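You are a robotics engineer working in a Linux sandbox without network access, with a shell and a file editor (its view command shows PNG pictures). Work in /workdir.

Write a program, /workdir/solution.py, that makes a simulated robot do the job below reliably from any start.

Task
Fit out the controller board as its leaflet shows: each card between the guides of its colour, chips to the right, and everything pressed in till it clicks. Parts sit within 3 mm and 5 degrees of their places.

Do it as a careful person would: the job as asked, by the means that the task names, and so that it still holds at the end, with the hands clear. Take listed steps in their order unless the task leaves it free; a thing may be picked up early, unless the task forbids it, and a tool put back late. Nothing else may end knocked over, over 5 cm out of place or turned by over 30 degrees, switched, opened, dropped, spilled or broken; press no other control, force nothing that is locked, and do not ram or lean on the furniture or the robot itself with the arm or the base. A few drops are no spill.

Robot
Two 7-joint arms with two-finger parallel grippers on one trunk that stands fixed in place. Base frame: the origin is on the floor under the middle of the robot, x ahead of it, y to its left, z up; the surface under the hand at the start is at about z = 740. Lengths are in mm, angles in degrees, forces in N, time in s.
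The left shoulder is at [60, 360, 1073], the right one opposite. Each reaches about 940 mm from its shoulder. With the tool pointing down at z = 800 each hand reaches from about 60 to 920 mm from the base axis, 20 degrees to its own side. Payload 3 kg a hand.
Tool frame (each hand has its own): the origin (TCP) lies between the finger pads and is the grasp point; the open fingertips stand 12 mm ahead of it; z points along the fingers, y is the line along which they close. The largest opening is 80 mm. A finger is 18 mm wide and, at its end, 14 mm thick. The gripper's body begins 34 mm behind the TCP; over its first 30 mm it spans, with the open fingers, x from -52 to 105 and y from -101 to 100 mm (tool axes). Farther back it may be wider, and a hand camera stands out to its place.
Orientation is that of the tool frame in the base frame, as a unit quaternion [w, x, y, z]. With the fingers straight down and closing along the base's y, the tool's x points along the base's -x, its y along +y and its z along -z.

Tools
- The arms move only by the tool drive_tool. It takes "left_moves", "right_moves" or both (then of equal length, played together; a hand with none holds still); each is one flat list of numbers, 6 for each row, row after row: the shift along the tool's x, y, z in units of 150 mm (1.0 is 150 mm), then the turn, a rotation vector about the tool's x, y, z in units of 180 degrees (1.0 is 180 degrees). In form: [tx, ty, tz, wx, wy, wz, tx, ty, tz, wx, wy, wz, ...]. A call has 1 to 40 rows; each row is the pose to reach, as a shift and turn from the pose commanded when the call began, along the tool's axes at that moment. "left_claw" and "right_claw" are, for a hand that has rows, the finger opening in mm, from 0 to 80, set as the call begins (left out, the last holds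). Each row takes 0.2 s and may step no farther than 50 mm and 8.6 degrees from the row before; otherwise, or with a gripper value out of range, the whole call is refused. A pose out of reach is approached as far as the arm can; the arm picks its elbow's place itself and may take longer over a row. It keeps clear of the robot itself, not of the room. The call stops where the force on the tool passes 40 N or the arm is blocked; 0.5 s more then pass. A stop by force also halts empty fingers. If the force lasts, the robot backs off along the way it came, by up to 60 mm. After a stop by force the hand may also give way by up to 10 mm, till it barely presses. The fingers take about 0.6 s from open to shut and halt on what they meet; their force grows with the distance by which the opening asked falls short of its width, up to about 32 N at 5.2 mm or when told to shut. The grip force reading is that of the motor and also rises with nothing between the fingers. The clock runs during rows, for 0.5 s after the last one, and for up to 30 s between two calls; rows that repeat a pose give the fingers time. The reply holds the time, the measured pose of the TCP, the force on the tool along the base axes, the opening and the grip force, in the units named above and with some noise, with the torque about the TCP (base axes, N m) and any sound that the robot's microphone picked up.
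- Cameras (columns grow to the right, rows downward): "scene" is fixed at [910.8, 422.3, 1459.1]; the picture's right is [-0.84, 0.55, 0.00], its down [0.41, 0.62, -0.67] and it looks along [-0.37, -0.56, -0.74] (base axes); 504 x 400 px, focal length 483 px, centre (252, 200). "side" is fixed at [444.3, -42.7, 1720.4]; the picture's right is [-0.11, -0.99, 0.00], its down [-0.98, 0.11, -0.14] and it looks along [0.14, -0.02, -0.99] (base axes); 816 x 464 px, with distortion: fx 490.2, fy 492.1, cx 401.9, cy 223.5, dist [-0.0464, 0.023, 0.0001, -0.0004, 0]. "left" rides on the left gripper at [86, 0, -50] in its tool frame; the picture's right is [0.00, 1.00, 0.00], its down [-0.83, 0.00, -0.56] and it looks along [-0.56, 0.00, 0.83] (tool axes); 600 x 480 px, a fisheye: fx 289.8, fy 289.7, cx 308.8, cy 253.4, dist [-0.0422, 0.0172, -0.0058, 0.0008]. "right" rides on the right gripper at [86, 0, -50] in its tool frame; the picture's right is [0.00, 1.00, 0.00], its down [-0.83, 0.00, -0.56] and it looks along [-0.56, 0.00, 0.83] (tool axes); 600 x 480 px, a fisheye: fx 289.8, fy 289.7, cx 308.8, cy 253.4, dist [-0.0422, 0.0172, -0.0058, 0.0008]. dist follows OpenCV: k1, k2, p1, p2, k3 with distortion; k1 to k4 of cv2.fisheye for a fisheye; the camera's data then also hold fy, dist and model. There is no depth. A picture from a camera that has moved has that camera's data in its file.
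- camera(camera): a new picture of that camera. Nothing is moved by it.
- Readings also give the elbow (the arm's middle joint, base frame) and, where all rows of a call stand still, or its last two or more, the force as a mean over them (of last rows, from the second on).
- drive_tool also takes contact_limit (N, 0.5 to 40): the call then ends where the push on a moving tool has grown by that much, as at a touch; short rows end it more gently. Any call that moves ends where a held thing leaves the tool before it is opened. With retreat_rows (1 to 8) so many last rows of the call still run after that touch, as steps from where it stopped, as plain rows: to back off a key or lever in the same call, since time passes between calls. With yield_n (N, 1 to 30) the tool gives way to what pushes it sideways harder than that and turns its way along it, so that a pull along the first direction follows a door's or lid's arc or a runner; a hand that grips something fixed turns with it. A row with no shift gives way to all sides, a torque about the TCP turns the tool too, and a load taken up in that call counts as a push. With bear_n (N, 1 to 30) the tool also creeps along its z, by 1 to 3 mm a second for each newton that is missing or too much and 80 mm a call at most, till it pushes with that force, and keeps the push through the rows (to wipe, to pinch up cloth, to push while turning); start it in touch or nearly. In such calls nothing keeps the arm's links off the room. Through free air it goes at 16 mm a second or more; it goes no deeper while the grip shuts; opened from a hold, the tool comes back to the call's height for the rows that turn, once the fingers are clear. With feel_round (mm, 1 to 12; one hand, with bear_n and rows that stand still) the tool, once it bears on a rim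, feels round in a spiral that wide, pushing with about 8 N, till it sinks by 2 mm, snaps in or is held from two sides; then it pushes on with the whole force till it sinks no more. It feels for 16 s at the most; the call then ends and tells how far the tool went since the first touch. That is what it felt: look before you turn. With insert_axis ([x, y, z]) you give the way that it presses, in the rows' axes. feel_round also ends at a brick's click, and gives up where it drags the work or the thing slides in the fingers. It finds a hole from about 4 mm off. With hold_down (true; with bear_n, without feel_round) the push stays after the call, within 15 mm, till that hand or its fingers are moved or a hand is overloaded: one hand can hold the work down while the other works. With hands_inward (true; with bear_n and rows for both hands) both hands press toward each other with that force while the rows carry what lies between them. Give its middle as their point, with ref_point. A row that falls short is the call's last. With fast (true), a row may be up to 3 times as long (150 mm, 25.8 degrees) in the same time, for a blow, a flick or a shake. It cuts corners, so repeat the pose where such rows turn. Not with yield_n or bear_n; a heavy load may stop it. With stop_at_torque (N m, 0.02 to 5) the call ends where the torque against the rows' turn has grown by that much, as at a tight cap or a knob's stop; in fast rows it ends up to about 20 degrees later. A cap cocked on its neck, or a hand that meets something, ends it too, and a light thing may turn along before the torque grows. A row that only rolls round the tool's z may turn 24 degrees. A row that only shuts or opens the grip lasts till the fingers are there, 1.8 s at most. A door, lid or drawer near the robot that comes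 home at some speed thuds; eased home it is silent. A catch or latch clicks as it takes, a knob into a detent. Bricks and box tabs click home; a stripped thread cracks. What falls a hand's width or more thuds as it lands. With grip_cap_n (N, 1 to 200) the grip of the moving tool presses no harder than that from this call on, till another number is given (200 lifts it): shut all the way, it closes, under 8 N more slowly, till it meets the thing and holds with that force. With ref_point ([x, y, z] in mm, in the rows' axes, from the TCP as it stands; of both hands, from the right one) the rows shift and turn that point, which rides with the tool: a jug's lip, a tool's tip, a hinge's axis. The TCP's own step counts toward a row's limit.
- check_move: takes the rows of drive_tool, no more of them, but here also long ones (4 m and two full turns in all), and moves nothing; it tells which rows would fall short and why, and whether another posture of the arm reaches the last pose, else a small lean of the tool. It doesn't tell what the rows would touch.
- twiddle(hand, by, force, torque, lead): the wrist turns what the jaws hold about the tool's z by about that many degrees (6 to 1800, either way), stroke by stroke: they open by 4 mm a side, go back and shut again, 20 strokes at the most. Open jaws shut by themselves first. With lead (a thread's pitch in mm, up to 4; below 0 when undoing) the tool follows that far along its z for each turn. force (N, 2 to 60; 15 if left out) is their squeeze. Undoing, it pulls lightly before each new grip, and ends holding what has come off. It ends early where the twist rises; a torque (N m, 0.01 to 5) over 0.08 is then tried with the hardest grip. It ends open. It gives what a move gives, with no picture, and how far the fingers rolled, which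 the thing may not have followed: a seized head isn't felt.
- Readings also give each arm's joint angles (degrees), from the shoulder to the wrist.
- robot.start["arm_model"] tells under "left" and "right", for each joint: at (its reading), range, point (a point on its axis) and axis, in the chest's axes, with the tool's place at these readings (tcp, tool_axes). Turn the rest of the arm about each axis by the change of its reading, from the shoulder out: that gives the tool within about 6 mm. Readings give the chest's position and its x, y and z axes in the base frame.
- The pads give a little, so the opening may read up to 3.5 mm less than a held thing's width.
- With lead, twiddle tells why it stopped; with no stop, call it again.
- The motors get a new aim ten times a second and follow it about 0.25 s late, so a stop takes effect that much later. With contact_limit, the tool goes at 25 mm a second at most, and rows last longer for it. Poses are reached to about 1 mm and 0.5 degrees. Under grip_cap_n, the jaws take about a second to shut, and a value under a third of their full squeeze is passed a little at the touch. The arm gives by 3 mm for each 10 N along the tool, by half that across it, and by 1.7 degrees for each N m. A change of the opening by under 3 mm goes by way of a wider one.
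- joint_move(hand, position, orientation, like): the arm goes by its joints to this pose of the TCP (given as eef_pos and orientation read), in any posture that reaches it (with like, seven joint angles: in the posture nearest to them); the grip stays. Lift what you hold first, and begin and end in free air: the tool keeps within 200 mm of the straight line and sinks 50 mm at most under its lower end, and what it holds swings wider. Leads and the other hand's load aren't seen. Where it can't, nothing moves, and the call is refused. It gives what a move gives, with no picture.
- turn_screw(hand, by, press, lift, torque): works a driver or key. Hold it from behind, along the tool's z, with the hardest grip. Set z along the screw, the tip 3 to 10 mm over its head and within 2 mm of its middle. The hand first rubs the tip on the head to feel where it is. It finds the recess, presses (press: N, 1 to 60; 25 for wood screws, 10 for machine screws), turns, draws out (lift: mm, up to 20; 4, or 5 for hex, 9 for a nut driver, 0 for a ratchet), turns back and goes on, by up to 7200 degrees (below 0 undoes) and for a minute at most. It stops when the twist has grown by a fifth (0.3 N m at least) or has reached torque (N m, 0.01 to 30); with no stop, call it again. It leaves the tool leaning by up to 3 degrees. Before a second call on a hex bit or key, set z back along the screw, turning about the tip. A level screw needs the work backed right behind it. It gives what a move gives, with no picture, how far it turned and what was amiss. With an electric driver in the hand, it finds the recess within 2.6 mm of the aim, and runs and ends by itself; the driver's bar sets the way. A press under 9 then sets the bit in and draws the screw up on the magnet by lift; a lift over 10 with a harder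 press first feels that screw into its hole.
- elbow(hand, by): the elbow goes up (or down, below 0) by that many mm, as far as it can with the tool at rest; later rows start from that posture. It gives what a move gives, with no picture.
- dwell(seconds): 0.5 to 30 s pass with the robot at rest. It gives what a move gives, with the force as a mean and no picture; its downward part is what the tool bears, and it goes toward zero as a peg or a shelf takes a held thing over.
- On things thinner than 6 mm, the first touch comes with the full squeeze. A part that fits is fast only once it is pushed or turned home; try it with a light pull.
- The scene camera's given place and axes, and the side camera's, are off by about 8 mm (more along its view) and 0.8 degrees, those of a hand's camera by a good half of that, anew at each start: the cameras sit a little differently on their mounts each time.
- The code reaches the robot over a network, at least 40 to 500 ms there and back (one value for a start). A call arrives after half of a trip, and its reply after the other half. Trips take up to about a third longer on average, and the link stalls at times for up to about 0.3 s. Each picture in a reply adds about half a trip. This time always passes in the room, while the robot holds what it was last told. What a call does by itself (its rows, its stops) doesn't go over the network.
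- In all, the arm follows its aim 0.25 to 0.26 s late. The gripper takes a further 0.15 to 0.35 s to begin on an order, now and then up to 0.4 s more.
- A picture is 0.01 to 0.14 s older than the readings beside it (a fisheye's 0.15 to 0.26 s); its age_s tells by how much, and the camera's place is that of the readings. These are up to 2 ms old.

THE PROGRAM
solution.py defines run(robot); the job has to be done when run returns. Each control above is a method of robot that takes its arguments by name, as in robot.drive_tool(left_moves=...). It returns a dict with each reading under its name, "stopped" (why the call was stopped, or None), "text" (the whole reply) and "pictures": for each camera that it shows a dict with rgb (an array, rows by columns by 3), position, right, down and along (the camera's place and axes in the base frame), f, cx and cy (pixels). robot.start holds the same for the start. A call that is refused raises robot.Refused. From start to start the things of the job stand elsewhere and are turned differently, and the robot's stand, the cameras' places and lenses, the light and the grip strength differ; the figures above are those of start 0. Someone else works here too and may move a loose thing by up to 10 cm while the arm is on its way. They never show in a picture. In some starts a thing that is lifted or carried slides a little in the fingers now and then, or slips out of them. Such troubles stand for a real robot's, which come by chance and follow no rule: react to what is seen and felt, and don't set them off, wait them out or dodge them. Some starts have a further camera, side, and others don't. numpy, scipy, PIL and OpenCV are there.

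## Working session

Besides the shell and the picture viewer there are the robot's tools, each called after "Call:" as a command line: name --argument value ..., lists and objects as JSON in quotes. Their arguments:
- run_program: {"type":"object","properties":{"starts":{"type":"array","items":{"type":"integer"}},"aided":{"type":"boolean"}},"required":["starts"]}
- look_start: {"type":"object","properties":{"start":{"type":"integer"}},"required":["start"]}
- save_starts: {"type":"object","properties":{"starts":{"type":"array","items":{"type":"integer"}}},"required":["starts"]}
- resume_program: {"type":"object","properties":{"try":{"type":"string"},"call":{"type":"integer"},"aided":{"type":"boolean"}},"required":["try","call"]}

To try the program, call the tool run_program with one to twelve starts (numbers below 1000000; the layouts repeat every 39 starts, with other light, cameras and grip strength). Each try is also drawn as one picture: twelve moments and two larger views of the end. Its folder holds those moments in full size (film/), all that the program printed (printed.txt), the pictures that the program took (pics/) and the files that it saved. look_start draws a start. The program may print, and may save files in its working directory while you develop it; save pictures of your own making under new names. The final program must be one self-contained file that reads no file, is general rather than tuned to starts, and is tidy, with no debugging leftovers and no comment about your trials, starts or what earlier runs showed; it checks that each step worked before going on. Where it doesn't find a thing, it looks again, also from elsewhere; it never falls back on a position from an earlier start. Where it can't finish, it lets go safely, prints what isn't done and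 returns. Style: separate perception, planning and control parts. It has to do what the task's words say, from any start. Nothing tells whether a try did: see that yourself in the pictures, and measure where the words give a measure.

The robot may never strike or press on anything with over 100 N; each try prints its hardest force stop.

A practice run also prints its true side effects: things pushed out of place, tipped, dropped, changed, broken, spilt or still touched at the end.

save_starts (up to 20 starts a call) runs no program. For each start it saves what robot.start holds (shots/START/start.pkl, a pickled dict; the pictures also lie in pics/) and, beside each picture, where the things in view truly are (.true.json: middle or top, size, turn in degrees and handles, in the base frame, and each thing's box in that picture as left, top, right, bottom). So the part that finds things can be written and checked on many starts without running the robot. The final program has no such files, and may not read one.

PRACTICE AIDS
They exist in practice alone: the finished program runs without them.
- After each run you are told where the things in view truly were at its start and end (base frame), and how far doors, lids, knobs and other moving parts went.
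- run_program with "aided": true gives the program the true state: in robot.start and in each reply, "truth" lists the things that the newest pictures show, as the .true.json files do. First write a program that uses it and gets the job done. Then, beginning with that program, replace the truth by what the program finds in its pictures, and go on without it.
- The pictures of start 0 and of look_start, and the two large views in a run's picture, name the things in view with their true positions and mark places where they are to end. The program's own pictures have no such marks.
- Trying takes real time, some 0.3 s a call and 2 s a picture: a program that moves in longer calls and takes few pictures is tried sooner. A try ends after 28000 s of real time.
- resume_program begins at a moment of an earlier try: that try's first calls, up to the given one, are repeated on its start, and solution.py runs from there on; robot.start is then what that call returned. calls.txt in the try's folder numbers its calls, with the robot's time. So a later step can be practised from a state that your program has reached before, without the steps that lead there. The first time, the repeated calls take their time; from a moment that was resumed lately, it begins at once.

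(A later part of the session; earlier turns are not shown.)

```bash
cd /workdir; cat src/k_motion.py src/c_view.py src/d_edges.py
```

```text
# ======================================================================================
# Planning
# ======================================================================================

MARGINS = (12, 8, 5, 3, 2, 1)
MARGIN_COSTS = np.array([0, 0.2, 0.6, 1.4, 3, 6, np.inf])
SAFE_HEIGHT = TABLE + 110
DOWN = np.diag([-1.0, 1, -1])


class Kinematics:
    """Joint angles to tool poses and back, for many poses at once."""

    def __init__(self, start, hand):
        model = start["arm_model"][hand]
        chest = frame(start["chest position"], np.transpose(start["chest axes"]))
        self.axes = unit(np.array(model["axis"]) @ chest[:3, :3].T)
        self.points = carry(chest, np.array(model["point"], float))
        self.tool = chest @ frame(model["tcp"], np.transpose(model["tool_axes"]))
        self.at = np.array(model["at"])
        self.low, self.high = np.transpose(model["range"]) + [[6], [-6]]
        self.cross = np.cross(np.eye(3), self.axes[:, None])
        self.shoulder = self.points[0]
        self.side = np.sign(self.shoulder[1])

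    def forward(self, joints):
        """The tool's poses, and a point on and the direction of each joint's axis."""
        angles = np.radians(joints - self.at)[..., None, None]
        turns = np.eye(3) + np.sin(angles) * self.cross + (1 - np.cos(angles)) * (self.cross @ self.cross)
        steps = frame(self.points - (turns @ self.points[..., None])[..., 0], turns)
        links = [steps[..., 0, :, :]]
        for i in range(1, 7):
            links.append(links[-1] @ steps[..., i, :, :])
        links = np.stack(links, -3)
        points = (links[..., :3, :3] @ self.points[..., None])[..., 0] + links[..., :3, 3]
        return links[..., -1, :, :] @ self.tool, points, (links[..., :3, :3] @ self.axes[..., None])[..., 0]

    def solve(self, poses, seeds, rounds=25):
        """Joint angles near the seeds that reach the poses, and whether they do."""
        joints = np.clip(seeds, self.low, self.high)
        ease = np.array([1, 1, 0.15, 1, 1, 1, 1])
        for _ in range(rounds):
            tool, points, axes = self.forward(joints)
            twist = np.cross(tool[:, :3, :3], poses[:, :3, :3], axis=1).sum(2) / 2
            facing = np.einsum("nij,nij->n", tool[:, :3, :3], poses[:, :3, :3]) > 1
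            twist = np.where(facing[:, None], twist, unit(twist))
            error = np.hstack([(poses[:, :3, 3] - tool[:, :3, 3]) / 300, twist])
            if np.abs(error).max() < 2e-4:
                break
            jacobian = np.concatenate([np.cross(axes, tool[:, None, :3, 3] - points) / 300, axes], 2)
            weighted = jacobian * ease[:, None]
            damping = (1e-4 + 0.05 * (error ** 2).sum(1))[:, None, None] * np.eye(6)
            step = weighted @ np.linalg.solve(np.swapaxes(jacobian, 1, 2) @ weighted + damping, error[..., None])
            joints = np.clip(joints + np.clip(np.degrees(step[..., 0]), -30, 30), self.low, self.high)
        return joints, np.abs(error).max(1) < 1e-3

    def seeds(self, poses, swivel):
        """A posture with the elbow up, turned toward each pose."""
        wrist = poses[:, :3, 3] - 207 * poses[:, :3, 2] - self.shoulder
        bearing = np.degrees(np.arctan2(wrist[:, 1], wrist[:, 0]))
        joints = np.tile([0.0, 30, swivel, 100, 0, 50, 0], (len(poses), 1))
        joints[:, 0] = bearing * self.axes[0, 2] - swivel * 0.7
        tool, _, axes = self.forward(joints)
        a, b = tool[:, :3, :2], poses[:, :3, :2]
        sine = np.einsum("nij,ni->n", np.cross(a, b, axis=1), axes[:, 6])
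        roll = np.degrees(np.arctan2(sine, np.einsum("nij,nij->n", a, b)))
        middle = (self.low[6] + self.high[6]) / 2
        joints[:, 6] = (roll - middle + 180) % 360 - 180 + middle
        return joints

    def stretch(self, poses):
        """The least distance from shoulder to wrist that each pose needs."""
        axis = poses[..., :3, 2]
        offset = poses[..., :3, 3] - 207 * axis - self.shoulder
        along = (offset * axis).sum(-1)
        return np.hypot(along, np.linalg.norm(offset - along[..., None] * axis, axis=-1) - 88)

    def bulk(self, joints):
        """Points on the skin of the elbow, the forearm and the wrist."""
        tool, points, _ = self.forward(joints)
        elbow, wrist = points[:, 3], points[:, 4]
        balls = ((elbow, 128), (0.6 * elbow + 0.4 * wrist, 105), (0.25 * elbow + 0.75 * wrist, 105), (wrist, 75),
                 (carry(tool, -190 * EZ), 65))
        ways = unit(grid((-1, 0, 1), (-1, 0, 1), (-1, 0)))
        return np.concatenate([centre[:, None] + radius * ways for centre, radius in balls], 1)


class Terrain:
    """The height of everything as seen from above, grown sideways by each of the margins."""

    CORNER, SIZE = np.array([100, -900]), np.array([1200, 1600])

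    def __init__(self, groups):
        height = np.full(self.SIZE, TABLE, np.float32)
        solids = join(groups)
        for pose, half, is_round in zip(solids.pose, solids.half, solids.round):
            if half.min() > 0.3:
                self.stamp(height, pose, np.maximum(half, 3), is_round)
        self.height, self.levels = height, {}
        for margin in range(1, MARGINS[0] + 1):
            shape = cv2.MORPH_RECT if margin % 5 in (2, 4) else cv2.MORPH_CROSS
            height = cv2.dilate(height, cv2.getStructuringElement(shape, (3, 3)))
            if margin in MARGINS:
                self.levels[margin] = height.ravel()

    def stamp(self, height, pose, half, is_round):
        extent = np.abs(pose[:3, :3]) @ half
        low, high = (np.clip(np.rint(pose[:2, 3] + side * (extent[:2] + 1)) - self.CORNER, 0, self.SIZE).astype(int)
                     for side in (-1, 1))
        patch, top = height[low[0]:high[0], low[1]:high[1]], pose[2, 3] + extent[2]
        if patch.size > 1e5 and pose[2, 2] > 0.999:
            np.maximum(patch, top, out=patch)
        elif patch.size:
            above = grid(np.arange(low[0], high[0]), np.arange(low[1], high[1]), [top + 1]) + [*self.CORNER, 0]
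            drop = pierce(carry(inverse(pose), above), -pose[2, :3], half, is_round)
            np.maximum(patch, (top + 1 - drop).reshape(patch.shape), out=patch)

    def cells(self, points):
        x, y = (np.clip(points[..., k] + (0.5 - self.CORNER[k]).item(), 0, self.SIZE[k] - 1).astype(np.int32)
                for k in (0, 1))
        return x * self.SIZE[1].item() + y

    def room(self, points, skim=False):
        """For each set of points, the index of the widest margin that it keeps.

        Points that skim may come close to what is right under them.
        """
        cells, heights = self.cells(points).ravel(), points[..., 2].ravel()
        tight = np.flatnonzero(heights < self.levels[MARGINS[0]][cells] + MARGINS[0])
        rank = np.zeros(len(points), int)
        for margin in MARGINS:
            tight = tight[heights[tight] < self.levels[margin][cells[tight]] + (0.7 if skim else margin)]
            rank[np.unique(tight // points.shape[1])] += 1
        return rank

    def room_at(self, poses, points, skim=False):
        """The same for points that are carried to each of the poses."""
        poses, points = poses.astype(np.float32), points.astype(np.float32)
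        return np.concatenate([self.room(carry(poses[k:k + 400], points), skim) for k in range(0, len(poses) + 1, 400)])

    def free_spots(self, low, high, count=3):
        """Places between two corners with much bare table around them."""
        room = cv2.distanceTransform((self.height < TABLE + 1).astype(np.uint8), cv2.DIST_L2, 5)
        places = grid(np.arange(low[0], high[0], 10), np.arange(low[1], high[1], 10))
        room = np.minimum(room.ravel()[self.cells(places)], 125)
        score = np.where(room > 40, room - 0.1 * np.linalg.norm(places - places.mean(0), axis=1), -np.inf)
        spots = []
        while len(spots) < count and score.max() > -np.inf:
            spots.append(places[score.argmax()])
            score[np.linalg.norm(places - spots[-1], axis=1) < 150] = -np.inf
        return spots


def hand_skin():
    """Points on the shut fingers, and on the rest of the hand with some room to spare."""
    fingers, rest = hand_solids(0.02)
    tips = np.unique(fingers.lattice(6, skin=True)[0].round(2), axis=0)
    fine, coarse = (rest.lattice(step, inset=-1.5, skin=True)[0] for step in (8, 16))
    return tips, np.vstack([fine[fine[:, 2] > -53], coarse[coarse[:, 2] <= -53]])


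FINGER_SKIN, HAND_SKIN = hand_skin()


def finger_skin(opening):
    return FINGER_SKIN + np.outer(np.sign(FINGER_SKIN[:, 1]), EY * opening / 2)


class Router:
    """Postures and joint paths of one arm that keep clear of the terrain."""

    def __init__(self, arm, terrain, opening=0.0, load=np.zeros((0, 3))):
        self.arm, self.terrain = arm, terrain
        self.skin = np.vstack([finger_skin(opening), load, HAND_SKIN])

    def postures(self, poses, rise=0):
        """Joint angles for each pose, from which the tool can also rise, and what they cost."""
        joints, costs = np.zeros((len(poses), 7)), np.full(len(poses), np.inf)
        for swivel, penalty in ((0, 0), (-30, 0.3), (30, 0.5), (-60, 0.8), (-90, 1.2)):
            rows = np.flatnonzero((costs > penalty + 0.5) & (self.arm.stretch(poses) < 717))
            if not len(rows):
                break
            low, reached = self.arm.solve(poses[rows], self.arm.seeds(poses[rows], swivel))
            high, risen = self.arm.solve(shifted(poses[rows], rise * EZ), low)
            free = self.terrain.room(np.hstack([self.arm.bulk(low), self.arm.bulk(high)])) == 0
            bent = np.clip(1.5 - np.abs(low[:, 5]) / 15, 0, 2) + np.clip(np.abs(low[:, 4]) / 40 - 1.5, 0, 2)
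            cost = np.where(reached & risen & free & (np.abs(high - low).max(1) < 45), penalty + bent, np.inf)
            better = cost < costs[rows]
            joints[rows[better]], costs[rows[better]] = low[better], cost[better]
        return joints, costs

    def follow(self, joints, pose):
        """The posture at a pose near the given one, or None."""
        found, reached = self.arm.solve(pose[None], joints[None])
        return found[0] if reached[0] else None

    def pose(self, joints):
        return self.arm.forward(joints)[0]

    def rise(self, poses):
        """How far the hand and its load have to rise to be over all that may stand on the table."""
        return SAFE_HEIGHT - poses[..., 2, 3] - (poses[..., 2, :3] @ self.skin.T).min(-1)

    def approach(self, pose):
        """From how high above a pose the hand has to move with care."""
        rises = np.arange(10, 101, 5)
        return rises[self.terrain.room_at(shifted(pose, np.outer(rises, EZ)), self.skin).clip(1).argmin()]

    def room(self, path):
        return np.maximum(self.terrain.room_at(self.pose(path), self.skin), self.terrain.room(self.arm.bulk(path)))

    def is_free(self, start, goal):
        path = np.linspace(start, goal, int(np.abs(goal - start).max() / 1.5) + 3)
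        rank, rise = self.room(path), self.rise(self.pose(path))
        return rank.max() <= max(1, rank[0], rank[-1]) and rank[1:-1].max() < len(MARGINS) \
            and rise.max() <= max(12, rise[0] + 1, rise[-1] + 1)

    def bow(self, start, goal):
        """How far the tool strays from the straight line, and how far it sinks under its lower end."""
        places = self.pose(np.linspace(start, goal, 9))[:, :3, 3]
        stray = np.linalg.norm(np.cross(places - places[0], unit(places[-1] - places[0])), axis=1).max()
        return stray, places[[0, -1], 2].min() - places[:, 2].min()

    def straight(self, start, pose, tolerance):
        """Postures along a straight line to the pose, or None."""
        goal = self.follow(start, pose)
        if goal is None or self.bow(start, goal)[0] <= tolerance:
            return None if goal is None else [goal]
        here = self.pose(start)
        first = self.straight(start, nudged(here, difference(here, pose) / 2), tolerance)
        second = first and self.straight(first[-1], pose, tolerance)
        return second and first + second

    def split(self, start, goal):
        stray, sink = self.bow(start, goal)
        if stray < 150 and sink < 35 and np.abs(goal - start).max() < 140:
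            return [goal]
        return self.split(start, (start + goal) / 2) + self.split((start + goal) / 2, goal)

    def route(self, start, goal):
        """Postures that lead from start to goal, over higher ground where need be, or None."""
        def raised(joints, rise):
            higher = self.follow(joints, shifted(self.pose(joints), rise * EZ)) if rise else None
            return [] if higher is None else [higher]

        middle = (start + goal) / 2
        tucked = np.array([middle[0], -15, 0, 120, 0, 70, middle[6]])
        rises = sorted(itertools.product((0, 50, 110, 190), repeat=2), key=lambda pair: sum(pair) + 60 * all(pair))
        for via, (first, last) in itertools.product(([], [tucked]), rises):
            stops = [start] + raised(start, first) + via + raised(goal, last) + [goal]
            if all(self.is_free(a, b) for a, b in zip(stops, stops[1:])):
                return [joints for a, b in zip(stops, stops[1:]) for joints in self.split(a, b)]
        return None


def viewpoints(mount, target, distance, yaw, pitch):
    """Poses of the tool that aim its camera at the target, from the one asked for to easier ones."""
    poses = []
    for farther, lean, share in ((0, 0, 1), (25, 0, 1), (0, 15, 1), (30, 15, 1), (30, 25, 1), (30, 25, 0.7),
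                                 (70, 30, 0.5)):
        rotation = turn(-lean * EY) @ turn(share * yaw * EZ) @ turn(pitch * EY) @ DOWN
        poses.append(frame(target - rotation @ (mount[:3, 3] + (distance + farther) * mount[:3, 2]), rotation))
    return np.array(poses)
# ======================================================================================
# Perception
# ======================================================================================

LEVELS, BRIGHTEST = 80, 3.2


def material_chances():
    """For each colour code, the chance that a pixel of that colour shows each material."""
    colour = (grid(*[np.arange(LEVELS)] * 3).astype(np.float32) + 0.5) ** 2 / LEVELS ** 2 * BRIGHTEST
    densities = []
    for *usual, darker, brighter in COLOURS.values():
        level = colour @ unit(np.float32(usual))
        variance = 0.02 ** 2 + ((0.012 + 0.06 * np.std(usual) / np.mean(usual)) * level) ** 2
        hue = ((colour ** 2).sum(1) - level ** 2) / variance
        shade = np.log((level + 0.05) / (np.linalg.norm(usual) + 0.05))
        shade /= np.where(shade < 0, darker, brighter)
        scale = variance * (darker + brighter) * (level + 0.05)
        densities.append(np.float32((1 + hue / 4) ** -3 * (1 + shade ** 2 / 4) ** -2.5 / scale))
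    densities = np.transpose(densities + [np.full(len(colour), 0.3, np.float32)])
    mix = np.eye(len(MATERIALS), dtype=np.float32)
    for material, lookalike, share in LOOKALIKES:
        mix[MATERIALS.index(lookalike), MATERIALS.index(material)] = share
    return densities / densities.sum(1, keepdims=True) @ mix


CHANCES = material_chances()


class Lens:
    """Directions to pixels and back, for a fisheye or a pinhole camera."""

    def __init__(self, picture):
        self.size = np.array(picture["rgb"].shape[1::-1])
        self.focal = np.array([picture["f"], picture.get("fy", picture["f"])])
        self.centre = np.array([picture["cx"], picture["cy"]])
        k = list(picture.get("dist", [0] * 5))
        fisheye = picture.get("model") == "fisheye"
        self.angles = np.linspace(0, 1.04 if fisheye else 0.85, 500)
        plain = self.angles if fisheye else np.tan(self.angles)
        self.radii = plain * np.polyval((k if fisheye else k[:2])[::-1] + [1], plain ** 2)

    def project(self, points):
        """Pixels of points in the camera's frame; those out of the field of view land far outside."""
        aside = np.hypot(points[..., 0], points[..., 1]) + 1e-9
        radius = np.interp(np.arctan2(aside, points[..., 2]), self.angles, self.radii, right=50)
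        return self.centre + self.focal * points[..., :2] * (radius / aside)[..., None]

    def rays(self, pixels):
        plane = (pixels - self.centre) / self.focal
        angle = np.interp(np.linalg.norm(plane, axis=-1, keepdims=True), self.radii, self.angles)
        return np.concatenate([unit(plane) * np.sin(angle), np.cos(angle)], -1)

    def shows(self, pixels, border=2):
        inside = (pixels >= border) & (pixels <= self.size - 1 - border)
        plane = (pixels - self.centre) / self.focal
        return inside[..., 0] & inside[..., 1] & (np.hypot(plane[..., 0], plane[..., 1]) < self.radii[-1])


class View:
    """One picture, the place it was taken from and the hand that stands in it."""

    def __init__(self, picture, camera, tool=None, opening=0.0, table_colour=None):
        self.camera, self.lens = camera, Lens(picture)
        left, _, right = np.linalg.svd(np.transpose([picture["right"], picture["down"], picture["along"]]))
        self.pose = self.stated = frame(picture["position"], left @ right)
        self.hand = [] if tool is None else [hand_solids(opening - 1)[0].at(tool),
                                             box("unknown", (44, 204), (-55, -32)).at(tool)]
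        self.rgb = np.ascontiguousarray(picture["rgb"], np.float32)
        self.table_colour = self.commonest_colour() if table_colour is None else table_colour
        self.rgb /= self.table_colour
        self.codes = self.encode(cv2.GaussianBlur(self.rgb, (0, 0), 0.6))
        self.depth = self.backdrop = None

    @property
    def eye(self):
        return self.pose[:3, 3]

    def project(self, points):
        return self.lens.project((points - self.eye) @ self.pose[:3, :3])

    def rays(self, pixels):
        return self.lens.rays(pixels) @ self.pose[:3, :3].T

    def colours(self, pixels):
        rows = pixels.reshape(len(pixels), -1, 2).astype(np.float32)
        found = cv2.remap(self.rgb, rows, None, cv2.INTER_CUBIC, borderMode=cv2.BORDER_REPLICATE)
        return found.reshape(pixels.shape[:-1] + (3,))

    def commonest_colour(self):
        """The colour of the bare table."""
        pixels = self.project(grid(np.arange(300, 800, 10), np.arange(-450, 400, 10), [TABLE]))
        logs = np.log(self.colours(pixels[self.lens.shows(pixels)]).clip(0) + 1)
        hues = logs - logs.mean(1, keepdims=True)
        alike = np.linalg.norm(hues[::20, None] - hues, axis=-1) < 0.025
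        return np.exp(np.median(logs[alike[alike.sum(1).argmax()]], 0)) - 1

    @staticmethod
    def encode(colours):
        levels = (np.sqrt(np.clip(colours / BRIGHTEST, 0, 0.999)) * LEVELS).astype(np.int32)
        return (levels[..., 0] * LEVELS + levels[..., 1]) * LEVELS + levels[..., 2]

    def cast(self, solids, rays):
        """What lies first along each ray, the table included: its distance and material."""
        ground = (TABLE - self.eye[2]) / np.minimum(rays[:, 2], -1e-6)
        if not solids + self.hand:
            return ground, np.full(len(rays), GROUND)
        distance, material = join(solids + self.hand).cast(self.eye, rays)
        return np.minimum(distance, ground), np.where(distance < ground, material, GROUND)

    def paint(self, solids, anew=False):
        """Add solids to the backdrop: what is known to stand in the picture, at every second pixel."""
        pixels = grid(*(np.arange(0, size, 2) for size in self.lens.size))
        distance, material = self.cast(solids, self.rays(pixels))
        if not anew:
            material = np.where(distance < self.depth, material, self.backdrop)
            distance = np.minimum(distance, self.depth)
        self.depth, self.backdrop = distance.astype(np.float32), material.astype(np.int8)

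    def read(self, points):
        """Each point's colour code, and the backdrop's material there: unknown where the point is hidden."""
        pixels = self.project(points)
        x, y = (np.clip(pixels[..., k] + 0.5, 0, self.lens.size[k] - 1).astype(np.int32) for k in (0, 1))
        cells = x // 2 * ((self.lens.size[1] + 1) // 2) + y // 2
        seen = self.lens.shows(pixels) & (((points - self.eye) ** 2).sum(-1) < (self.depth[cells] + 6) ** 2)
        return self.codes[y, x], np.where(seen, self.backdrop[cells], UNKNOWN)
class Edges:
    """The visible edge points of a shape, and how much the picture looks like each one along its normal."""

    def __init__(self, view, shape, pose, others, reach):
        edges, rotation, solids = shape.edges, pose[:3, :3], others + [shape.solids.at(pose)]
        points = carry(pose, edges[:, :3])
        sight = points - view.eye
        first, second = (np.einsum("ni,ni->n", edges[:, k:k + 3] @ rotation.T, sight) < 0 for k in (6, 9))
        keep = np.where(edges[:, 13] > 0, first ^ second, first | second) & view.lens.shows(view.project(points), 6)
        keep[keep] = view.cast(solids, unit(sight[keep]))[0] > np.linalg.norm(sight[keep], axis=1) - 1
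        self.points, self.rows, self.enough = points[keep], np.arange(keep.sum()), keep.sum() > 3
        if not self.enough:
            return
        pixels = view.project(self.points)
        motion = np.stack([view.project(self.points + 0.01 * axis) - pixels for axis in np.eye(3)], -1) / 0.01
        along = unit(np.einsum("nij,nj->ni", motion, edges[keep, 3:6] @ rotation.T))
        self.normal = along[:, ::-1] * [1, -1]
        self.gradient = np.einsum("ni,nij->nj", self.normal, motion)
        offsets = np.arange(-2 * reach - 5, 2 * reach + 6) / 2
        line = pixels[:, None] + offsets[:, None] * self.normal[:, None]
        profile = view.colours(line[:, :, None] + np.array([-0.7, 0.7])[:, None] * along[:, None, None]).mean(2)
        self.slope = np.linalg.norm(profile[:, 5:-3] - profile[:, 3:-5], axis=-1)
        contrast = self.slope / (np.linalg.norm(profile[:, 4:-4], axis=-1) + 0.4)
        beside = view.rays(np.vstack([pixels - 1.5 * self.normal, pixels + 1.5 * self.normal]))
        sides = view.cast(solids, beside)[1].reshape(2, -1, 1)
        chance = np.where(sides == UNKNOWN, 0.6, CHANCES[view.encode(profile), sides])
        fitting = (chance[0, :, :-8] + 0.1) * (chance[1, :, 8:] + 0.1) * np.where(sides[0] == sides[1], 0.4, 1)
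        self.strength, self.offsets = contrast / (contrast + 0.1) * fitting, offsets[4:-4]

    def rates(self, pivot):
        """How many pixels each point moves across its edge for shifts and turns along the pivot's axes."""
        turning = np.radians(np.cross(self.points - pivot[:3, 3], self.gradient))
        return np.hstack([self.gradient @ pivot[:3, :3], turning @ pivot[:3, :3]])

    def support(self, across):
        """For each set of offsets, how well the picture bears it out."""
        columns = np.rint(2 * (across - self.offsets[0])).astype(int).clip(0, len(self.offsets) - 1)
        return self.strength[self.rows, columns].sum(1)

    def match(self, near, sweep):
        """How many pixels off each edge is found, and a weight. The outline first slides by up to sweep pixels."""
        rows, slope = self.rows, self.slope
        shifts = grid(*[np.arange(-sweep, sweep + 1)] * 2)
        across = shifts[np.linalg.norm(shifts, axis=1) <= sweep] @ self.normal.T
        expected = across[self.support(across).argmax()]
        crest = (slope[:, 1:-1] >= slope[:, :-2]) & (slope[:, 1:-1] > slope[:, 2:])
        worth = crest * self.strength[:, 1:-1] * np.exp(-((self.offsets[1:-1] - expected[:, None]) / near) ** 2)
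        best = worth.argmax(1) + 1
        before, top, after = (slope[rows, best + k] for k in (-1, 0, 1))
        found = self.offsets[best] + np.clip((after - before) / (4 * (2 * top - before - after) + 1e-6), -0.25, 0.25)
        return found, self.strength[rows, best] * (worth.max(1) > 0.01) * (np.abs(found - expected) <= near)


def robust_step(rates, found, weight, offset, sigma, scale):
    """Least squares that shrugs off false matches and keeps the unknowns near their expected values."""
    residual = np.zeros(len(found))
    for _ in range(4):
        weighted = rates.T * (weight / (1 + (residual / scale) ** 2))
        step = np.linalg.solve(weighted @ rates + np.diag(sigma ** -2.0), weighted @ found - offset * sigma ** -2.0)
        residual = found - rates @ step
    return step


def refine(views, shape, pose, others, sigma, stages=((4, 0), (3, 0), (2, 0), (2, 0))):
    """Fit a pose to the edges in the views; sigma is its doubt in shift and turn along the base's axes."""
    pivot = frame(carry(pose, shape.body))
    relative, change, sigma = inverse(pivot) @ pose, np.zeros(6), np.maximum(sigma, 1e-3)
    for near, sweep in stages:
        moved = nudged(pivot, change)
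        seen = [Edges(view, shape, moved @ relative, others, near + sweep) for view in views]
        matches = [(edges.rates(frame(moved[:3, 3])), *edges.match(near, sweep)) for edges in seen if edges.enough]
        if not matches:
            break
        rates, found, weight = map(np.concatenate, zip(*matches))
        change += robust_step(rates, found, weight / 2, change, sigma, near / 3)
    return nudged(pivot, change) @ relative
```

```bash
cd /workdir; cat log.py drop.py res.py tmp/x1.py brief.py build.py; N=200 python brief.py 021_start529 | head -120
```

```text
import pickle, time, traceback
LOG, SNAP = [], []
def _fmt(v): return np.array2string(np.asarray(v, float), precision=1, suppress_small=True, separator=',').replace(' ', '')
def _log(*a): LOG.append(' '.join(map(str, a)))
_run = run
def run(robot):
    clock, job = [0], [None]
    def wrap(cls, name, after=None, before=None):
        old = getattr(cls, name)
        def new(self, *a, **k):
            b = before(self, *a, **k) if before else None
            r = old(self, *a, **k)
            if after: after(self, r, b, *a, **k)
            return r
        setattr(cls, name, new)
    calls = [0]
    def on_call(h, r, b, control, **k):
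        clock[0] = r['t']; calls[0] += 1
        heard = re.findall(r'heard:[^\n]*', r['text']); went = re.findall(r'first touch: [^\n]*', r['text'])
        if control == 'drive_tool' or r['stopped'] or heard:
            kind = 'feel%g/%g' % (k['bear_n'], k['feel_round']) if 'bear_n' in k else 'grope%g' % k['contact_limit'] if 'contact_limit' in k else control[:5]
            _log(f"    #{calls[0]} {r['t']:.0f}s {h.name[0]} {kind} {_fmt(h.pose[:3,3])} F{_fmt(r[h.name+'_wrist_force'])} w{h.opening}", *went, *heard, (r['stopped'] or '').split(': ', 1)[-1][:50])
    wrap(Hand, 'call', on_call)
    def on_view(e, v, b, hand):
        calls[0] += 1; job[0] = e; sc = e.scene; v.number = len(SNAP)
        SNAP.append(dict(hand=hand.name, tool=hand.pose, opening=hand.opening, errors=sc.errors, board=sc.board.pose, leaflet=sc.leaflet.pose, call=calls[0],
                         things=[dict(vars(t)) for t in sc.loose()], grip=hand.grip, kind=hand.part and hand.part.kind, pic=dict(hand.last), truth=last[0]))
        if hand.part and last[0]:
            P = hand.pose @ inverse(hand.grip); c = carry(P, (hand.part.shape.corners.min(0) + hand.part.shape.corners.max(0)) / 2)
            t = min(last[0], key=lambda t: np.linalg.norm(t['centre'] - c))
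            _log(f"    v{v.number} TRUE {_fmt((t['centre'] - c) @ hand.pose[:3, :3])} tilt {t['tilt']} vs {np.degrees(np.arccos(min(1, P[2, 2]))):.0f}")
    last, camera = [None], robot.camera
    def my_camera(**k):
        r = camera(**k); last[0] = r.get('truth'); return r
    robot.camera = my_camera
    def on_pic(h, p, b): h.last = dict(p, rgb=cv2.imencode('.jpg', p['rgb'], [cv2.IMWRITE_JPEG_QUALITY, 97, cv2.IMWRITE_JPEG_SAMPLING_FACTOR, cv2.IMWRITE_JPEG_SAMPLING_FACTOR_444])[1])
    wrap(Hand, 'picture', on_pic); wrap(Explorer, 'view', on_view)
    tilt = lambda P: round(np.degrees(np.arccos(min(1, -P[2, 2]))))
    wrap(Handler, 'pick', before=lambda s, part, t: _log(f'PICK #{calls[0]} {part.kind} {_fmt(part.place)} {t.hand} {'w%.0f' % width_at(part.shape, t.grip) if t.stop else 'ROUGH'} open{t.opening:.0f} tilt{tilt(part.pose @ t.grip)} cost{t.cost:.1f}'))
    wrap(Handler, 'place', before=lambda s, h, t: _log(f'  PLACE #{calls[0]} {t.stop.way} tool{_fmt((t.target @ h.grip)[:3, 3])} tilt{tilt(t.target @ h.grip)} rel{t.release:.0f}'))
    wrap(Handler, 'press', before=lambda s, p, n, t: _log(f'PRESS #{calls[0]} {p.kind} {n} {_fmt(t[:3, 3])} tilt{tilt(t)}'))
    wrap(Handler, 'put_aside', before=lambda s, *a: _log('ASIDE'))
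    wrap(Scene, 'track', lambda s, r, b, v, t: _log(f'    v{v.number} track {t.kind} {_fmt(carry(r[0], t.shape.body) - t.place)} {_fmt(difference(t.pose, r[0])[3:])} g{r[1]:.2f}'))
    wrap(Scene, 'slide', lambda s, r, b, v, *a: _log(f'    v{v.number} inhand', _fmt(r)))
    wrap(Scene, 'review', lambda s, r, b, v, t=None: r or _log(f'    v{v.number} LOST', [x.kind for x in s.lost()]))
    wrap(Scene, 'seek', lambda s, r, b, V, nearby=False: _log(f'SEEK v{V[0].number}-{V[-1].number}', [(t.kind, None if t.pose is None else _fmt(t.place) + ' up%.2f' % t.pose[2, 2]) for t in b] if len(b) < 15 else '', 'lost', [x.kind for x in s.lost()]), lambda s, *a, **k: s.lost())
    wrap(Scene, 'heights', lambda s, r, b, V: _log(f'HEIGHTS v{V[0].number}', _fmt(list(r.values()))))
    wrap(Job, 'shut_in', lambda s, r, b: _log('BOARD', _fmt(s.scene.board.pose[:2, 3]), 'early', r, 'errors', _fmt(s.scene.errors.ravel())))
    wrap(Hand, 'follow', before=lambda h, p, n=3: n < 3 and _log('!! halving', _fmt(h.joints), _fmt(p[-1])))
    wrap(Setback, '__init__', lambda s, r, b, m: _log(f'!! #{calls[0]} {m}'))
    t0 = time.process_time()
    try: _run(robot)
    except Exception:
        _log(traceback.format_exc()); print(traceback.format_exc()[-600:])
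    finally:
        print(f'cpu {time.process_time() - t0:.0f} sim {clock[0]:.0f} calls {calls[0]}')
        open('log.txt', 'w').write('\n'.join(LOG) + '\n')
        pickle.dump((job[0].scene.table_colours if job[0] else None, SNAP), open('snap.pkl', 'wb'))


# practice only: let parts fall at random moments, to exercise the recovery
DROP = dict(left=3, count=None, rng=None)
_pick, _follow, _free_up = Handler.draw_out, Hand.follow, Job.free_up
def _draw_out(self, hand, opening):
    _pick(self, hand, opening)
    DROP['rng'] = DROP['rng'] or np.random.default_rng(int(abs(self.scene.errors).sum() * 1e4))
    DROP['count'] = None
    if DROP['left'] and DROP['rng'].random() < 0.22:
        DROP['count'] = DROP['rng'].choice([0, 1, 1, 2, 2, 3])
def _follow_drop(self, path, halvings=3):
    if self.part and DROP['count'] is not None and path:
        DROP['count'] -= 1
        if DROP['count'] < 0:
            DROP['count'], DROP['left'] = None, DROP['left'] - 1
            _follow(self, [self.joints + DROP['rng'].random() * (path[0] - self.joints)])
            _log('!! INJECTED', self.part.kind, _fmt(self.pose[:3, 3]))
            self.drive(rows=3, opening=self.opening + 25); self.set_opening(0)
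            raise Setback('dropped on purpose')
    return _follow(self, path, halvings)
class GiveUp(Exception): pass
NOWAY = [0]
def _free(self, part, others):
    r = _free_up(self, part, others)
    NOWAY[0] += r[1] is None
    if NOWAY[0] >= 3: raise GiveUp(part.kind + str(part.pose.round(2).tolist()))
    return r
Handler.draw_out, Hand.follow, Job.free_up = _draw_out, _follow_drop, _free
"""python res.py RUN N [extra.py]: build a dev solution that goes on from snap N of a run; prints the call to resume at."""
import sys,pickle,base64,zlib,numpy as np
from build import source
run,n=sys.argv[1],int(sys.argv[2])
colours,S=pickle.load(open(f'runs/{run}/snap.pkl','rb')); s={k:v for k,v in S[n].items() if k not in('pic','truth')}
def plain(v):
    if isinstance(v,dict): return {k:plain(x) for k,x in v.items()}
    if isinstance(v,list): return [plain(x) for x in v]
    if isinstance(v,np.ndarray): return 'ARR'+repr(v.tolist())+'RRA'
    if isinstance(v,np.generic): return v.item()
    return v
text=repr(plain([colours,s])).replace("'ARR","np.array(").replace("RRA'",")")
pre=open('tmp/m.py').read()+f'''
COL,STATE={text}
_init=Job.__init__
def _resumed(self,robot):
    r=robot.dwell(seconds=0.5)
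    robot.start=dict(r,arm_model=MODEL['arm_model'],pictures={{h:robot.camera(camera=h)['pictures'][h] for h in HANDS}})
    _init(self,robot); sc=self.scene; sc.table_colours,sc.errors=COL,STATE['errors']
    sc.board.pose,sc.leaflet.pose=STATE['board'],STATE['leaflet']
    T=[Thing(**t) for t in STATE['things']]; sc.stand,sc.block,sc.parts=T[0],T[1],T[2:]
    if STATE['kind']:
        h=self.hands[STATE['hand']]; h.part=[t for t in T if t.held][0]; h.grip=STATE['grip']; h.first_down=-h.pose[2,:3]
Job.__init__=_resumed
'''
open('solution.py','w').write(source()+'\n\n'+pre+''.join('\n\n'+open(f).read() for f in ['log.py']+sys.argv[3:]))
print('call',s['call'],open(f'runs/{run}/calls.txt').read().split('\n')[s['call']-1])
def _work(self):
    for step in self.undone()[:1]:
        self.persist(lambda: step not in self.undone(), lambda: self.advance(step, loosely=False), tries=7)
Job.work=_work
Job.withdraw=lambda s:None
import sys,re,glob
for run in sys.argv[1:]:
  for d in sorted(glob.glob(f'runs/{run}*')):
    L=open(d+'/log.txt').read().split('\n'); print('==',d); ctx=''; n=0
    for l in L:
        if l.startswith(('PICK','PRESS')): ctx=l; 
        if l.startswith('  PLACE'): ctx=ctx.split(' => ')[0]+' => '+l.strip()[6:]
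        m=re.search(r'TRUE (\S+) tilt (\d+) vs (\d+)',l); bad=False
        if m:
            v=eval(m.group(1)); bad=max(map(abs,v))>1.7 or abs(int(m.group(2))-int(m.group(3)))>2
        m=re.search(r'inhand \[(\S+)\]',l)
        if m: v=eval(m.group(1)); bad=max(map(abs,v))>1.5
        m=re.search(r'feel(\d+).*first touch: (\[.*?\])',l)
        if m: v=eval(m.group(2)); bad=(m.group(1)=='22' and 'snap' not in l) or max(abs(v[0]),abs(v[1]))>2.5
        if bad or l.startswith(('!!','ASIDE','HEIGHTS','Trace')) or 'LOST' in l or (l.startswith('SEEK') and 'v0-' not in l) or ' joint ' in l or 'thud' in l:
            n+=1
            if n>int(__import__('os').environ.get('N',22)): continue
            if ctx and not l.startswith('HEIGHTS'): print(' ',ctx); ctx=''
            print('   ',l.strip()[:170])
import glob,sys
def source(skip=()):
    return '\n\n'.join(open(f).read().strip('\n')+'\n' for f in sorted(glob.glob('/workdir/src/[a-z]_*.py')) if not any(s in f for s in skip))
if __name__=='__main__':
    s=source()
    for f in sys.argv[1:]: s+='\n\n'+open(f).read()
    open('/workdir/solution.py','w').write(s)
== runs/021_start529
  PICK #45 relay [549.5,59.7,767.5] right w21 open35 tilt35 cost8.2 => #56 loosely tool[862.2,-58.8,802.4] tilt35 rel30
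    !! #72 the relay did not go in
    ASIDE
    SEEK v16-19 [('relay', '[520.1,-89.9,767.5] up1.00')] lost []
  PICK #95 relay [520.1,-89.9,767.5] right w21 open35 tilt35 cost8.3
    !! INJECTED relay [521.5,-90.6,875.4]
    #106 247s r drive [521.6,-90.5,875.4] F[-0.4,0.2,-0.1] w45.7 heard: thud
    !! #107 dropped on purpose
    SEEK v21-24 [('relay', '[520.3,-89.9,767.5] up1.00')] lost []
  PICK #122 relay [702.,-392.6,767.5] right w21 open35 tilt30 cost8.6 => #133 loosely tool[862.4,-58.8,801.9] tilt30 rel35
    !! INJECTED relay [859.,-98.3,889.9]
    !! #136 dropped on purpose
    SEEK v26-39 [('relay', '[853.7,-30.2,768.8] up-0.45')] lost []
  PICK #183 relay [520.3,-89.9,767.5] right w21 open35 tilt30 cost12.5 => #194 loosely tool[860.2,-58.8,806.8] tilt30 rel30
    #202 419s r feel3/3 [862.5,-57.2,814.4] F[-0.1,-1.1,1.5] w20.5 first touch: [2.8, 1.8, -7.1] it sank and bears again, or is held from two sides
  PICK #204 relay [853.7,-30.2,768.8] right ROUGH open27 tilt19 cost28.9
    v42 LOST ['relay']
    !! #208 something is no longer where it was
    SEEK v43-46 [('relay', '[843.5,-84.5,771.7] up-0.15')] lost []
  PICK #269 relay [520.3,-90.,767.5] right w21 open35 tilt25 cost7.5 => #280 loosely tool[863.,-105.8,797.3] tilt25 rel35
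    !! INJECTED relay [863.8,-105.9,817.5]
    !! #288 dropped on purpose
    SEEK v55-68 [('relay', '[824.7,-102.5,779.2] up-0.01')] lost []
  PICK #360 white card [676.1,121.3,821.4] left w13 open22 tilt11 cost7.3 => #372 home tool[838.3,134.2,842.2] tilt10 rel27
    v73 TRUE [1.5,1.1,5.1] tilt 1 vs 0
  PICK #457 relay [854.8,-27.2,770.4] right ROUGH open43 tilt28 cost12.4
    !! #468 the relay is caught on something
    SEEK v83-86 [('relay', '[854.1,-28.2,773.6] up0.04')] lost []
  PICK #483 relay [854.1,-28.2,773.6] right ROUGH open44 tilt28 cost17.1
    !! #494 the relay is caught on something
    SEEK v88-91 [('relay', '[855.3,-28.5,771.9] up0.05')] lost []
  PICK #508 relay [855.3,-28.5,771.9] right ROUGH open40 tilt39 cost19.8
    !! #518 the relay is caught on something
    SEEK v93-96 [('relay', '[853.7,-28.8,774.3] up0.02')] lost []
  PICK #533 relay [853.7,-28.8,774.3] right ROUGH open40 tilt28 cost24.0
    !! #544 the relay is caught on something
    SEEK v98-111 [('relay', '[855.,-28.6,772.6] up-0.00')] lost []
  PICK #591 relay [855.,-28.6,772.6] right ROUGH open29 tilt32 cost24.4
    !! #596 the right arm has no free way
  PICK #596 relay [855.,-30.,772.6] right ROUGH open35 tilt24 cost16.2
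    !! #603 the fingers met something beside the relay
    SEEK v114-117 [('relay', '[854.7,-28.3,773.4] up0.04')] lost []
  PICK #617 relay [854.7,-28.3,773.4] right ROUGH open43 tilt39 cost22.0
    !! #628 the relay is caught on something
    SEEK v119-122 [('relay', '[854.4,-28.6,773.3] up0.03')] lost []
  PICK #644 relay [854.4,-28.6,773.3] right ROUGH open45 tilt28 cost23.4
    !! #655 the relay is caught on something
    SEEK v124-127 [('relay', '[854.3,-28.4,773.4] up0.05')] lost []
  PICK #669 relay [854.3,-28.4,773.4] right ROUGH open43 tilt39 cost26.2
    !! #679 the relay is caught on something
    SEEK v129-142 [('relay', '[854.7,-28.6,773.7] up0.05')] lost []
  PICK #726 relay [854.7,-28.6,773.7] right ROUGH open45 tilt28 cost28.1
    !! #737 the relay is caught on something
    SEEK v144-147 [('relay', '[854.2,-28.4,773.1] up0.03')] lost []
  PICK #751 relay [854.2,-28.4,773.1] right ROUGH open43 tilt39 cost30.1
    !! #762 the relay is caught on something
    SEEK v149-152 [('relay', '[853.4,-28.7,773.2] up0.04')] lost []
  PICK #777 relay [853.4,-28.7,773.2] right ROUGH open45 tilt28 cost31.5
    !! #788 the relay is caught on something
    SEEK v154-157 [('relay', '[854.2,-28.4,773.4] up0.04')] lost []
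  PICK #802 relay [854.2,-28.4,773.4] right ROUGH open43 tilt39 cost33.8
    !! #813 the relay is caught on something
    SEEK v159-162 [('relay', '[853.4,-29.,774.8] up0.02')] lost []
  PICK #828 relay [853.4,-29.,774.8] right ROUGH open25 tilt19 cost29.5
    !! #834 the fingers met something beside the relay
    SEEK v164-177 [('relay', '[855.,-28.5,773.] up0.00')] lost []
  PICK #881 relay [855.,-28.5,773.] right ROUGH open29 tilt32 cost25.2
    !! #886 the right arm has no free way
  PICK #886 relay [856.3,-29.4,773.] right ROUGH open36 tilt24 cost22.2
    !! #893 the fingers met something beside the relay
    SEEK v180-183 [('relay', '[855.2,-28.3,773.6] up0.06')] lost []
  PICK #907 relay [855.2,-28.3,773.6] right ROUGH open44 tilt28 cost37.0
    !! #918 the relay is caught on something
    SEEK v185-188 [('relay', '[853.4,-28.9,774.7] up-0.01')] lost []
  PICK #932 relay [853.4,-28.9,774.7] right ROUGH open38 tilt24 cost27.9
    !! #938 the fingers met something beside the relay
    SEEK v190-193 [('relay', '[853.9,-28.8,774.7] up0.03')] lost []
  PICK #952 relay [853.9,-28.8,774.7] right ROUGH open23 tilt39 cost30.7
    !! #958 the fingers met something beside the relay
    SEEK v195-208 [('relay', '[854.7,-28.2,773.9] up0.04')] lost []
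  PICK #1005 relay [854.7,-28.2,773.9] right ROUGH open43 tilt39 cost38.6
    !! #1016 the relay is caught on something
    SEEK v210-213 [('relay', '[856.2,-31.6,767.5] up1.00')] lost []
  PICK #1032 relay [856.2,-31.6,767.5] right ROUGH open37 tilt28 cost37.9
    !! #1043 the relay is caught on something
    SEEK v215-218 [('relay', '[854.4,-28.4,773.3] up0.04')] lost []
  PICK #1057 relay [854.4,-28.4,773.3] right ROUGH open43 tilt39 cost43.0
    !! #1067 the relay is caught on something
    SEEK v220-223 [('relay', '[855.,-29.5,770.4] up-0.12')] lost []
  PICK #1082 relay [855.,-29.5,770.4] right ROUGH open35 tilt24 cost29.4
    !! #1088 the fingers met something beside the relay
    SEEK v225-228 [('relay', '[853.7,-28.4,773.1] up0.02')] lost []
  PICK #1102 relay [853.7,-28.4,773.1] right ROUGH open45 tilt28 cost43.7
    !! #1113 the relay is caught on something
    !! #1113 too many tries failed
```

```bash
cd /workdir; ls runs; for d in runs/*; do [ -f $d/log.txt ] && grep -H -B3 -A2 "left the fingers" $d/log.txt | cut -c1-200 | sed 's/runs\///; s/\/log.txt//' ; done | head -150
```

```text
003_start3
004_start3
005_start3
006_start0
007_start0
009_start0
009_start39
009_start78
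010_start0
010_start39
010_start78
011_start0
012_start390
012_start391
012_start393
012_start394
012_start398
012_start407
012_start411
012_start418
013_start432
013_start433
013_start434
013_start436
013_start437
013_start440
013_start441
013_start444
013_start450
013_start451
013_start455
013_start456
014_start0
014_start434
015_start0
015_start434
015_start436
015_start437
015_start444
015_start456
016_start437
017_start456
018_start469
018_start470
018_start471
018_start474
018_start477
018_start478
018_start479
018_start480
018_start481
018_start482
018_start484
018_start485
019_start481
020_start470
021_start511
021_start525
021_start526
021_start529
021_start535
021_start537
021_start535-    #334 610s r grope2.5 [861.7,-156.1,818.7] F[0.5,0.6,-2.1] w19.9 the force on the tool changed by as much as was as
021_start535-    #335 614s r feel3/3 [860.7,-159.7,819.] F[-0.6,-0.2,1.1] w0.0 first touch: [-1.1, -3.4, 0.6] the held thing left the tool; the commanded pose i
021_start535-    #336 615s r grope12 [861.4,-158.5,829.9] F[-0.3,-0.8,0.2] w0.0 
021_start535:!! #337 the relay has left the fingers
021_start535-    #339 618s r drive [861.5,-156.,829.8] F[0.7,-0.1,0.4] w0.0 
021_start535-SEEK v54-67 [('relay', '[860.6,-158.1,788.2] up0.99')] lost []
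```

```bash
cd /workdir; sed -n '/^PICK #45 /,/^ASIDE/p' runs/021_start529/log.txt | cut -c1-190; echo; grep -n -A22 "PICK.*capacitor" runs/021_start525/log.txt | cut -c1-190 | head -60
```

```text
PICK #45 relay [549.5,59.7,767.5] right w21 open35 tilt35 cost8.2
    #47 101s r drive [399.8,-390.1,1039.9] F[-0.1,-0.3,0.6] w35.4 
    v14 track relay [-0.3,0.,-0.] [-0.,0.,-1.] g0.78
    #52 110s r grope4 [548.8,60.7,780.] F[0.,0.2,0.4] w35.4 
    #53 111s r drive [548.7,60.6,779.9] F[-0.7,-0.2,0.] w20.6 
    #54 114s r grope2.5 [548.2,60.5,807.8] F[-0.2,0.1,0.2] w20.6 
  PLACE #56 loosely tool[862.2,-58.8,802.4] tilt35 rel30
    v15 TRUE [-0.2,0.4,0.] tilt 0 vs 0
    #62 126s r grope2.5 [862.1,-58.1,804.] F[-0.8,-0.3,-0.4] w20.5 the force on the tool changed by as much as was as
    #63 143s r feel3/3 [862.3,-57.7,802.4] F[1.7,1.2,2.2] w20.6 first touch: [-0.2, 0.2, -0.9] 
    #64 145s r grope12 [861.5,-58.3,815.3] F[-0.2,0.1,-0.3] w20.6 
    #66 149s r grope2.5 [862.,-58.6,804.5] F[0.5,0.8,0.4] w20.5 the force on the tool changed by as much as was as
    #67 166s r feel3/4 [861.1,-57.5,801.5] F[-0.3,-2.1,2.6] w20.5 first touch: [-1.3, 1.0, -2.1] 
    #68 168s r grope12 [861.5,-58.2,816.4] F[-0.1,-0.1,-0.9] w20.5 
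    #70 172s r grope2.5 [862.1,-58.3,804.3] F[-0.3,0.,-0.4] w20.5 the force on the tool changed by as much as was as
    #71 189s r feel3/6 [862.5,-57.7,801.7] F[-4.7,-3.3,3.7] w20.4 first touch: [0.2, 0.7, -2.0] 
    #72 191s r grope12 [863.9,-56.5,816.1] F[0.2,-0.5,-0.9] w20.4 
!! #72 the relay did not go in
ASIDE

115:PICK #269 capacitor [555.3,-300.2,763.] right w30 open44 tilt5 cost4.6
116-    #270 517s r drive [695.6,-202.7,862.7] F[-0.5,-0.4,-0.1] w44.2 
117-    v40 track capacitor [-0.7,1.3,0.] [-0.,0.,0.3] g0.71
118-    #275 526s r grope4 [555.1,-298.5,776.2] F[0.9,-0.3,0.5] w44.2 
119-    #276 528s r drive [555.1,-298.6,776.3] F[-0.4,0.4,0.9] w29.3 
120-    #277 530s r grope2.5 [554.7,-297.7,804.6] F[0.6,0.3,-0.2] w29.3 
121-  PLACE #279 home tool[760.4,-202.,789.3] tilt5 rel44
122-    v41 TRUE [1.7,-0.3,-0.3] tilt 0 vs 0
123-!! INJECTED capacitor [762.,-201.,854.3]
124-    #284 540s r drive [761.5,-201.6,854.1] F[0.7,0.5,1.] w54.3 
125-    #285 541s r drive [761.5,-201.6,854.1] F[0.4,0.2,0.5] w0.0 
126-!! #285 dropped on purpose
127-    #287 544s r drive [761.5,-201.6,854.1] F[0.1,0.5,0.1] w0.0 
128-SEEK v42-45 [('capacitor', '[832.1,-267.9,755.] up-0.00')] lost []
129:PICK #299 capacitor [832.1,-267.9,755.] right w46 open60 tilt15 cost14.2
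130-    #300 583s r drive [733.9,-185.4,893.] F[0.1,0.,-0.1] w59.9 
131-    v46 track capacitor [-0.1,-0.4,-0.] [0.,0.1,0.] g0.87
132-    #305 591s r grope4 [822.7,-273.,760.1] F[-0.1,0.4,0.] w59.9 
133-    #306 593s r drive [822.8,-273.2,760.4] F[-0.2,0.5,0.5] w45.9 
134-    #307 596s r grope2.5 [824.4,-273.5,788.6] F[0.,-0.4,0.] w45.9 
135-  PLACE #309 table tool[400.,81.4,762.9] tilt0 rel60
136-    v47 TRUE [1.,0.4,-0.8] tilt 90 vs 90
137-    #315 607s r grope2.5 [399.9,81.2,762.6] F[0.5,-0.4,-0.7] w45.9 the force on the tool changed by as much as was as
138-    #316 609s r drive [399.9,81.2,762.6] F[0.7,-0.3,0.] w60.4 
139:PICK #318 capacitor [400.,90.,755.] right w30 open44 tilt45 cost6.4
140-    #319 616s r drive [399.8,81.4,861.9] F[-0.9,0.8,0.3] w44.3 
141-    v48 track capacitor [0.1,-5.2,-0.] [0.,-0.,0.] g-1.00
142-    v48 LOST ['capacitor']
143-!! #323 something is no longer where it was
144-SEEK v49-52 [('capacitor', '[399.9,88.6,755.] up0.00')] lost []
145:PICK #337 capacitor [399.9,88.6,755.] right w30 open44 tilt55 cost9.6
146-    #339 655s r drive [400.1,-389.8,1039.8] F[0.,-0.4,1.1] w44.3 
147-    v53 track capacitor [0.5,-2.1,0.] [0.,0.2,0.] g0.77
148-    #344 664s r grope4 [398.1,85.8,765.1] F[-0.2,-0.4,-0.1] w44.3 
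149-    #345 666s r drive [397.3,85.9,765.1] F[-0.1,0.1,-0.4] w28.5 
150-    #346 668s r grope2.5 [397.,86.7,792.6] F[-0.9,1.1,-0.1] w28.5 
151-  PLACE #348 home tool[757.8,-211.7,772.8] tilt35 rel44
152-    v54 TRUE [0.7,-0.5,1.3] tilt 1 vs 0
153-    v54 inhand [0.,0.,0.]
154-    v55 TRUE [0.7,0.3,2.1] tilt 1 vs 0
155-    v55 inhand [0.,0.,0.]
156-    #356 682s r grope3 [756.7,-211.5,784.4] F[0.7,-0.1,1.3] w28.5 the force on the tool changed by as much as was as
157-    #357 687s r feel22/3 [758.,-213.5,778.] F[-1.2,0.5,1.] w28.5 first touch: [1.1, -1.9, -6.3] it sank and bears again, or is held from two sides
158-    #358 689s r grope12 [757.9,-214.3,793.3] F[0.5,-0.8,-1.1] w28.5 
159-    v56 TRUE [0.5,-0.,2.] tilt 1 vs 0
160-    v56 inhand [0.,0.,0.]
161-    #362 694s r grope3 [758.,-211.,784.6] F[0.4,-0.1,-0.1] w28.5 the force on the tool changed by as much as was as
162-    #363 698s r feel22/4 [757.5,-213.7,778.1] F[0.1,0.5,0.5] w28.5 first touch: [-0.6, -2.6, -6.4] it sank and bears again, or is held from two sides
163-    #364 700s r grope12 [758.3,-214.3,795.9] F[-0.2,-0.4,0.4] w28.5 
164-    v57 TRUE [1.,-0.7,1.3] tilt 1 vs 0
165-    v57 inhand [0.,0.,0.]
166-    #368 705s r grope3 [756.6,-210.7,784.7] F[-1.2,0.,0.] w28.4 the force on the tool changed by as much as was as
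167-    #369 709s r feel22/6 [757.3,-213.8,778.] F[-1.,0.2,0.8] w28.5 first touch: [-0.8, -3.2, -6.5] it sank and bears again, or is held from two sides
--
174:PICK #392 capacitor [419.2,-56.8,763.] right w30 open44 tilt5 cost4.6
175-    #393 755s r drive [393.,-41.1,892.4] F[0.5,0.4,0.4] w43.8 
176-    v62 track capacitor [-0.3,-0.9,0.] [-0.,0.,-0.3] g0.71
177-    #398 765s r grope4 [419.1,-59.1,776.6] F[-0.4,0.5,-0.1] w43.8 
178-    #399 767s r drive [419.1,-59.1,776.8] F[0.5,0.,-0.9] w28.8 
179-    #400 770s r grope2.5 [418.9,-58.7,805.1] F[-0.4,0.3,-0.2] w28.8 
```

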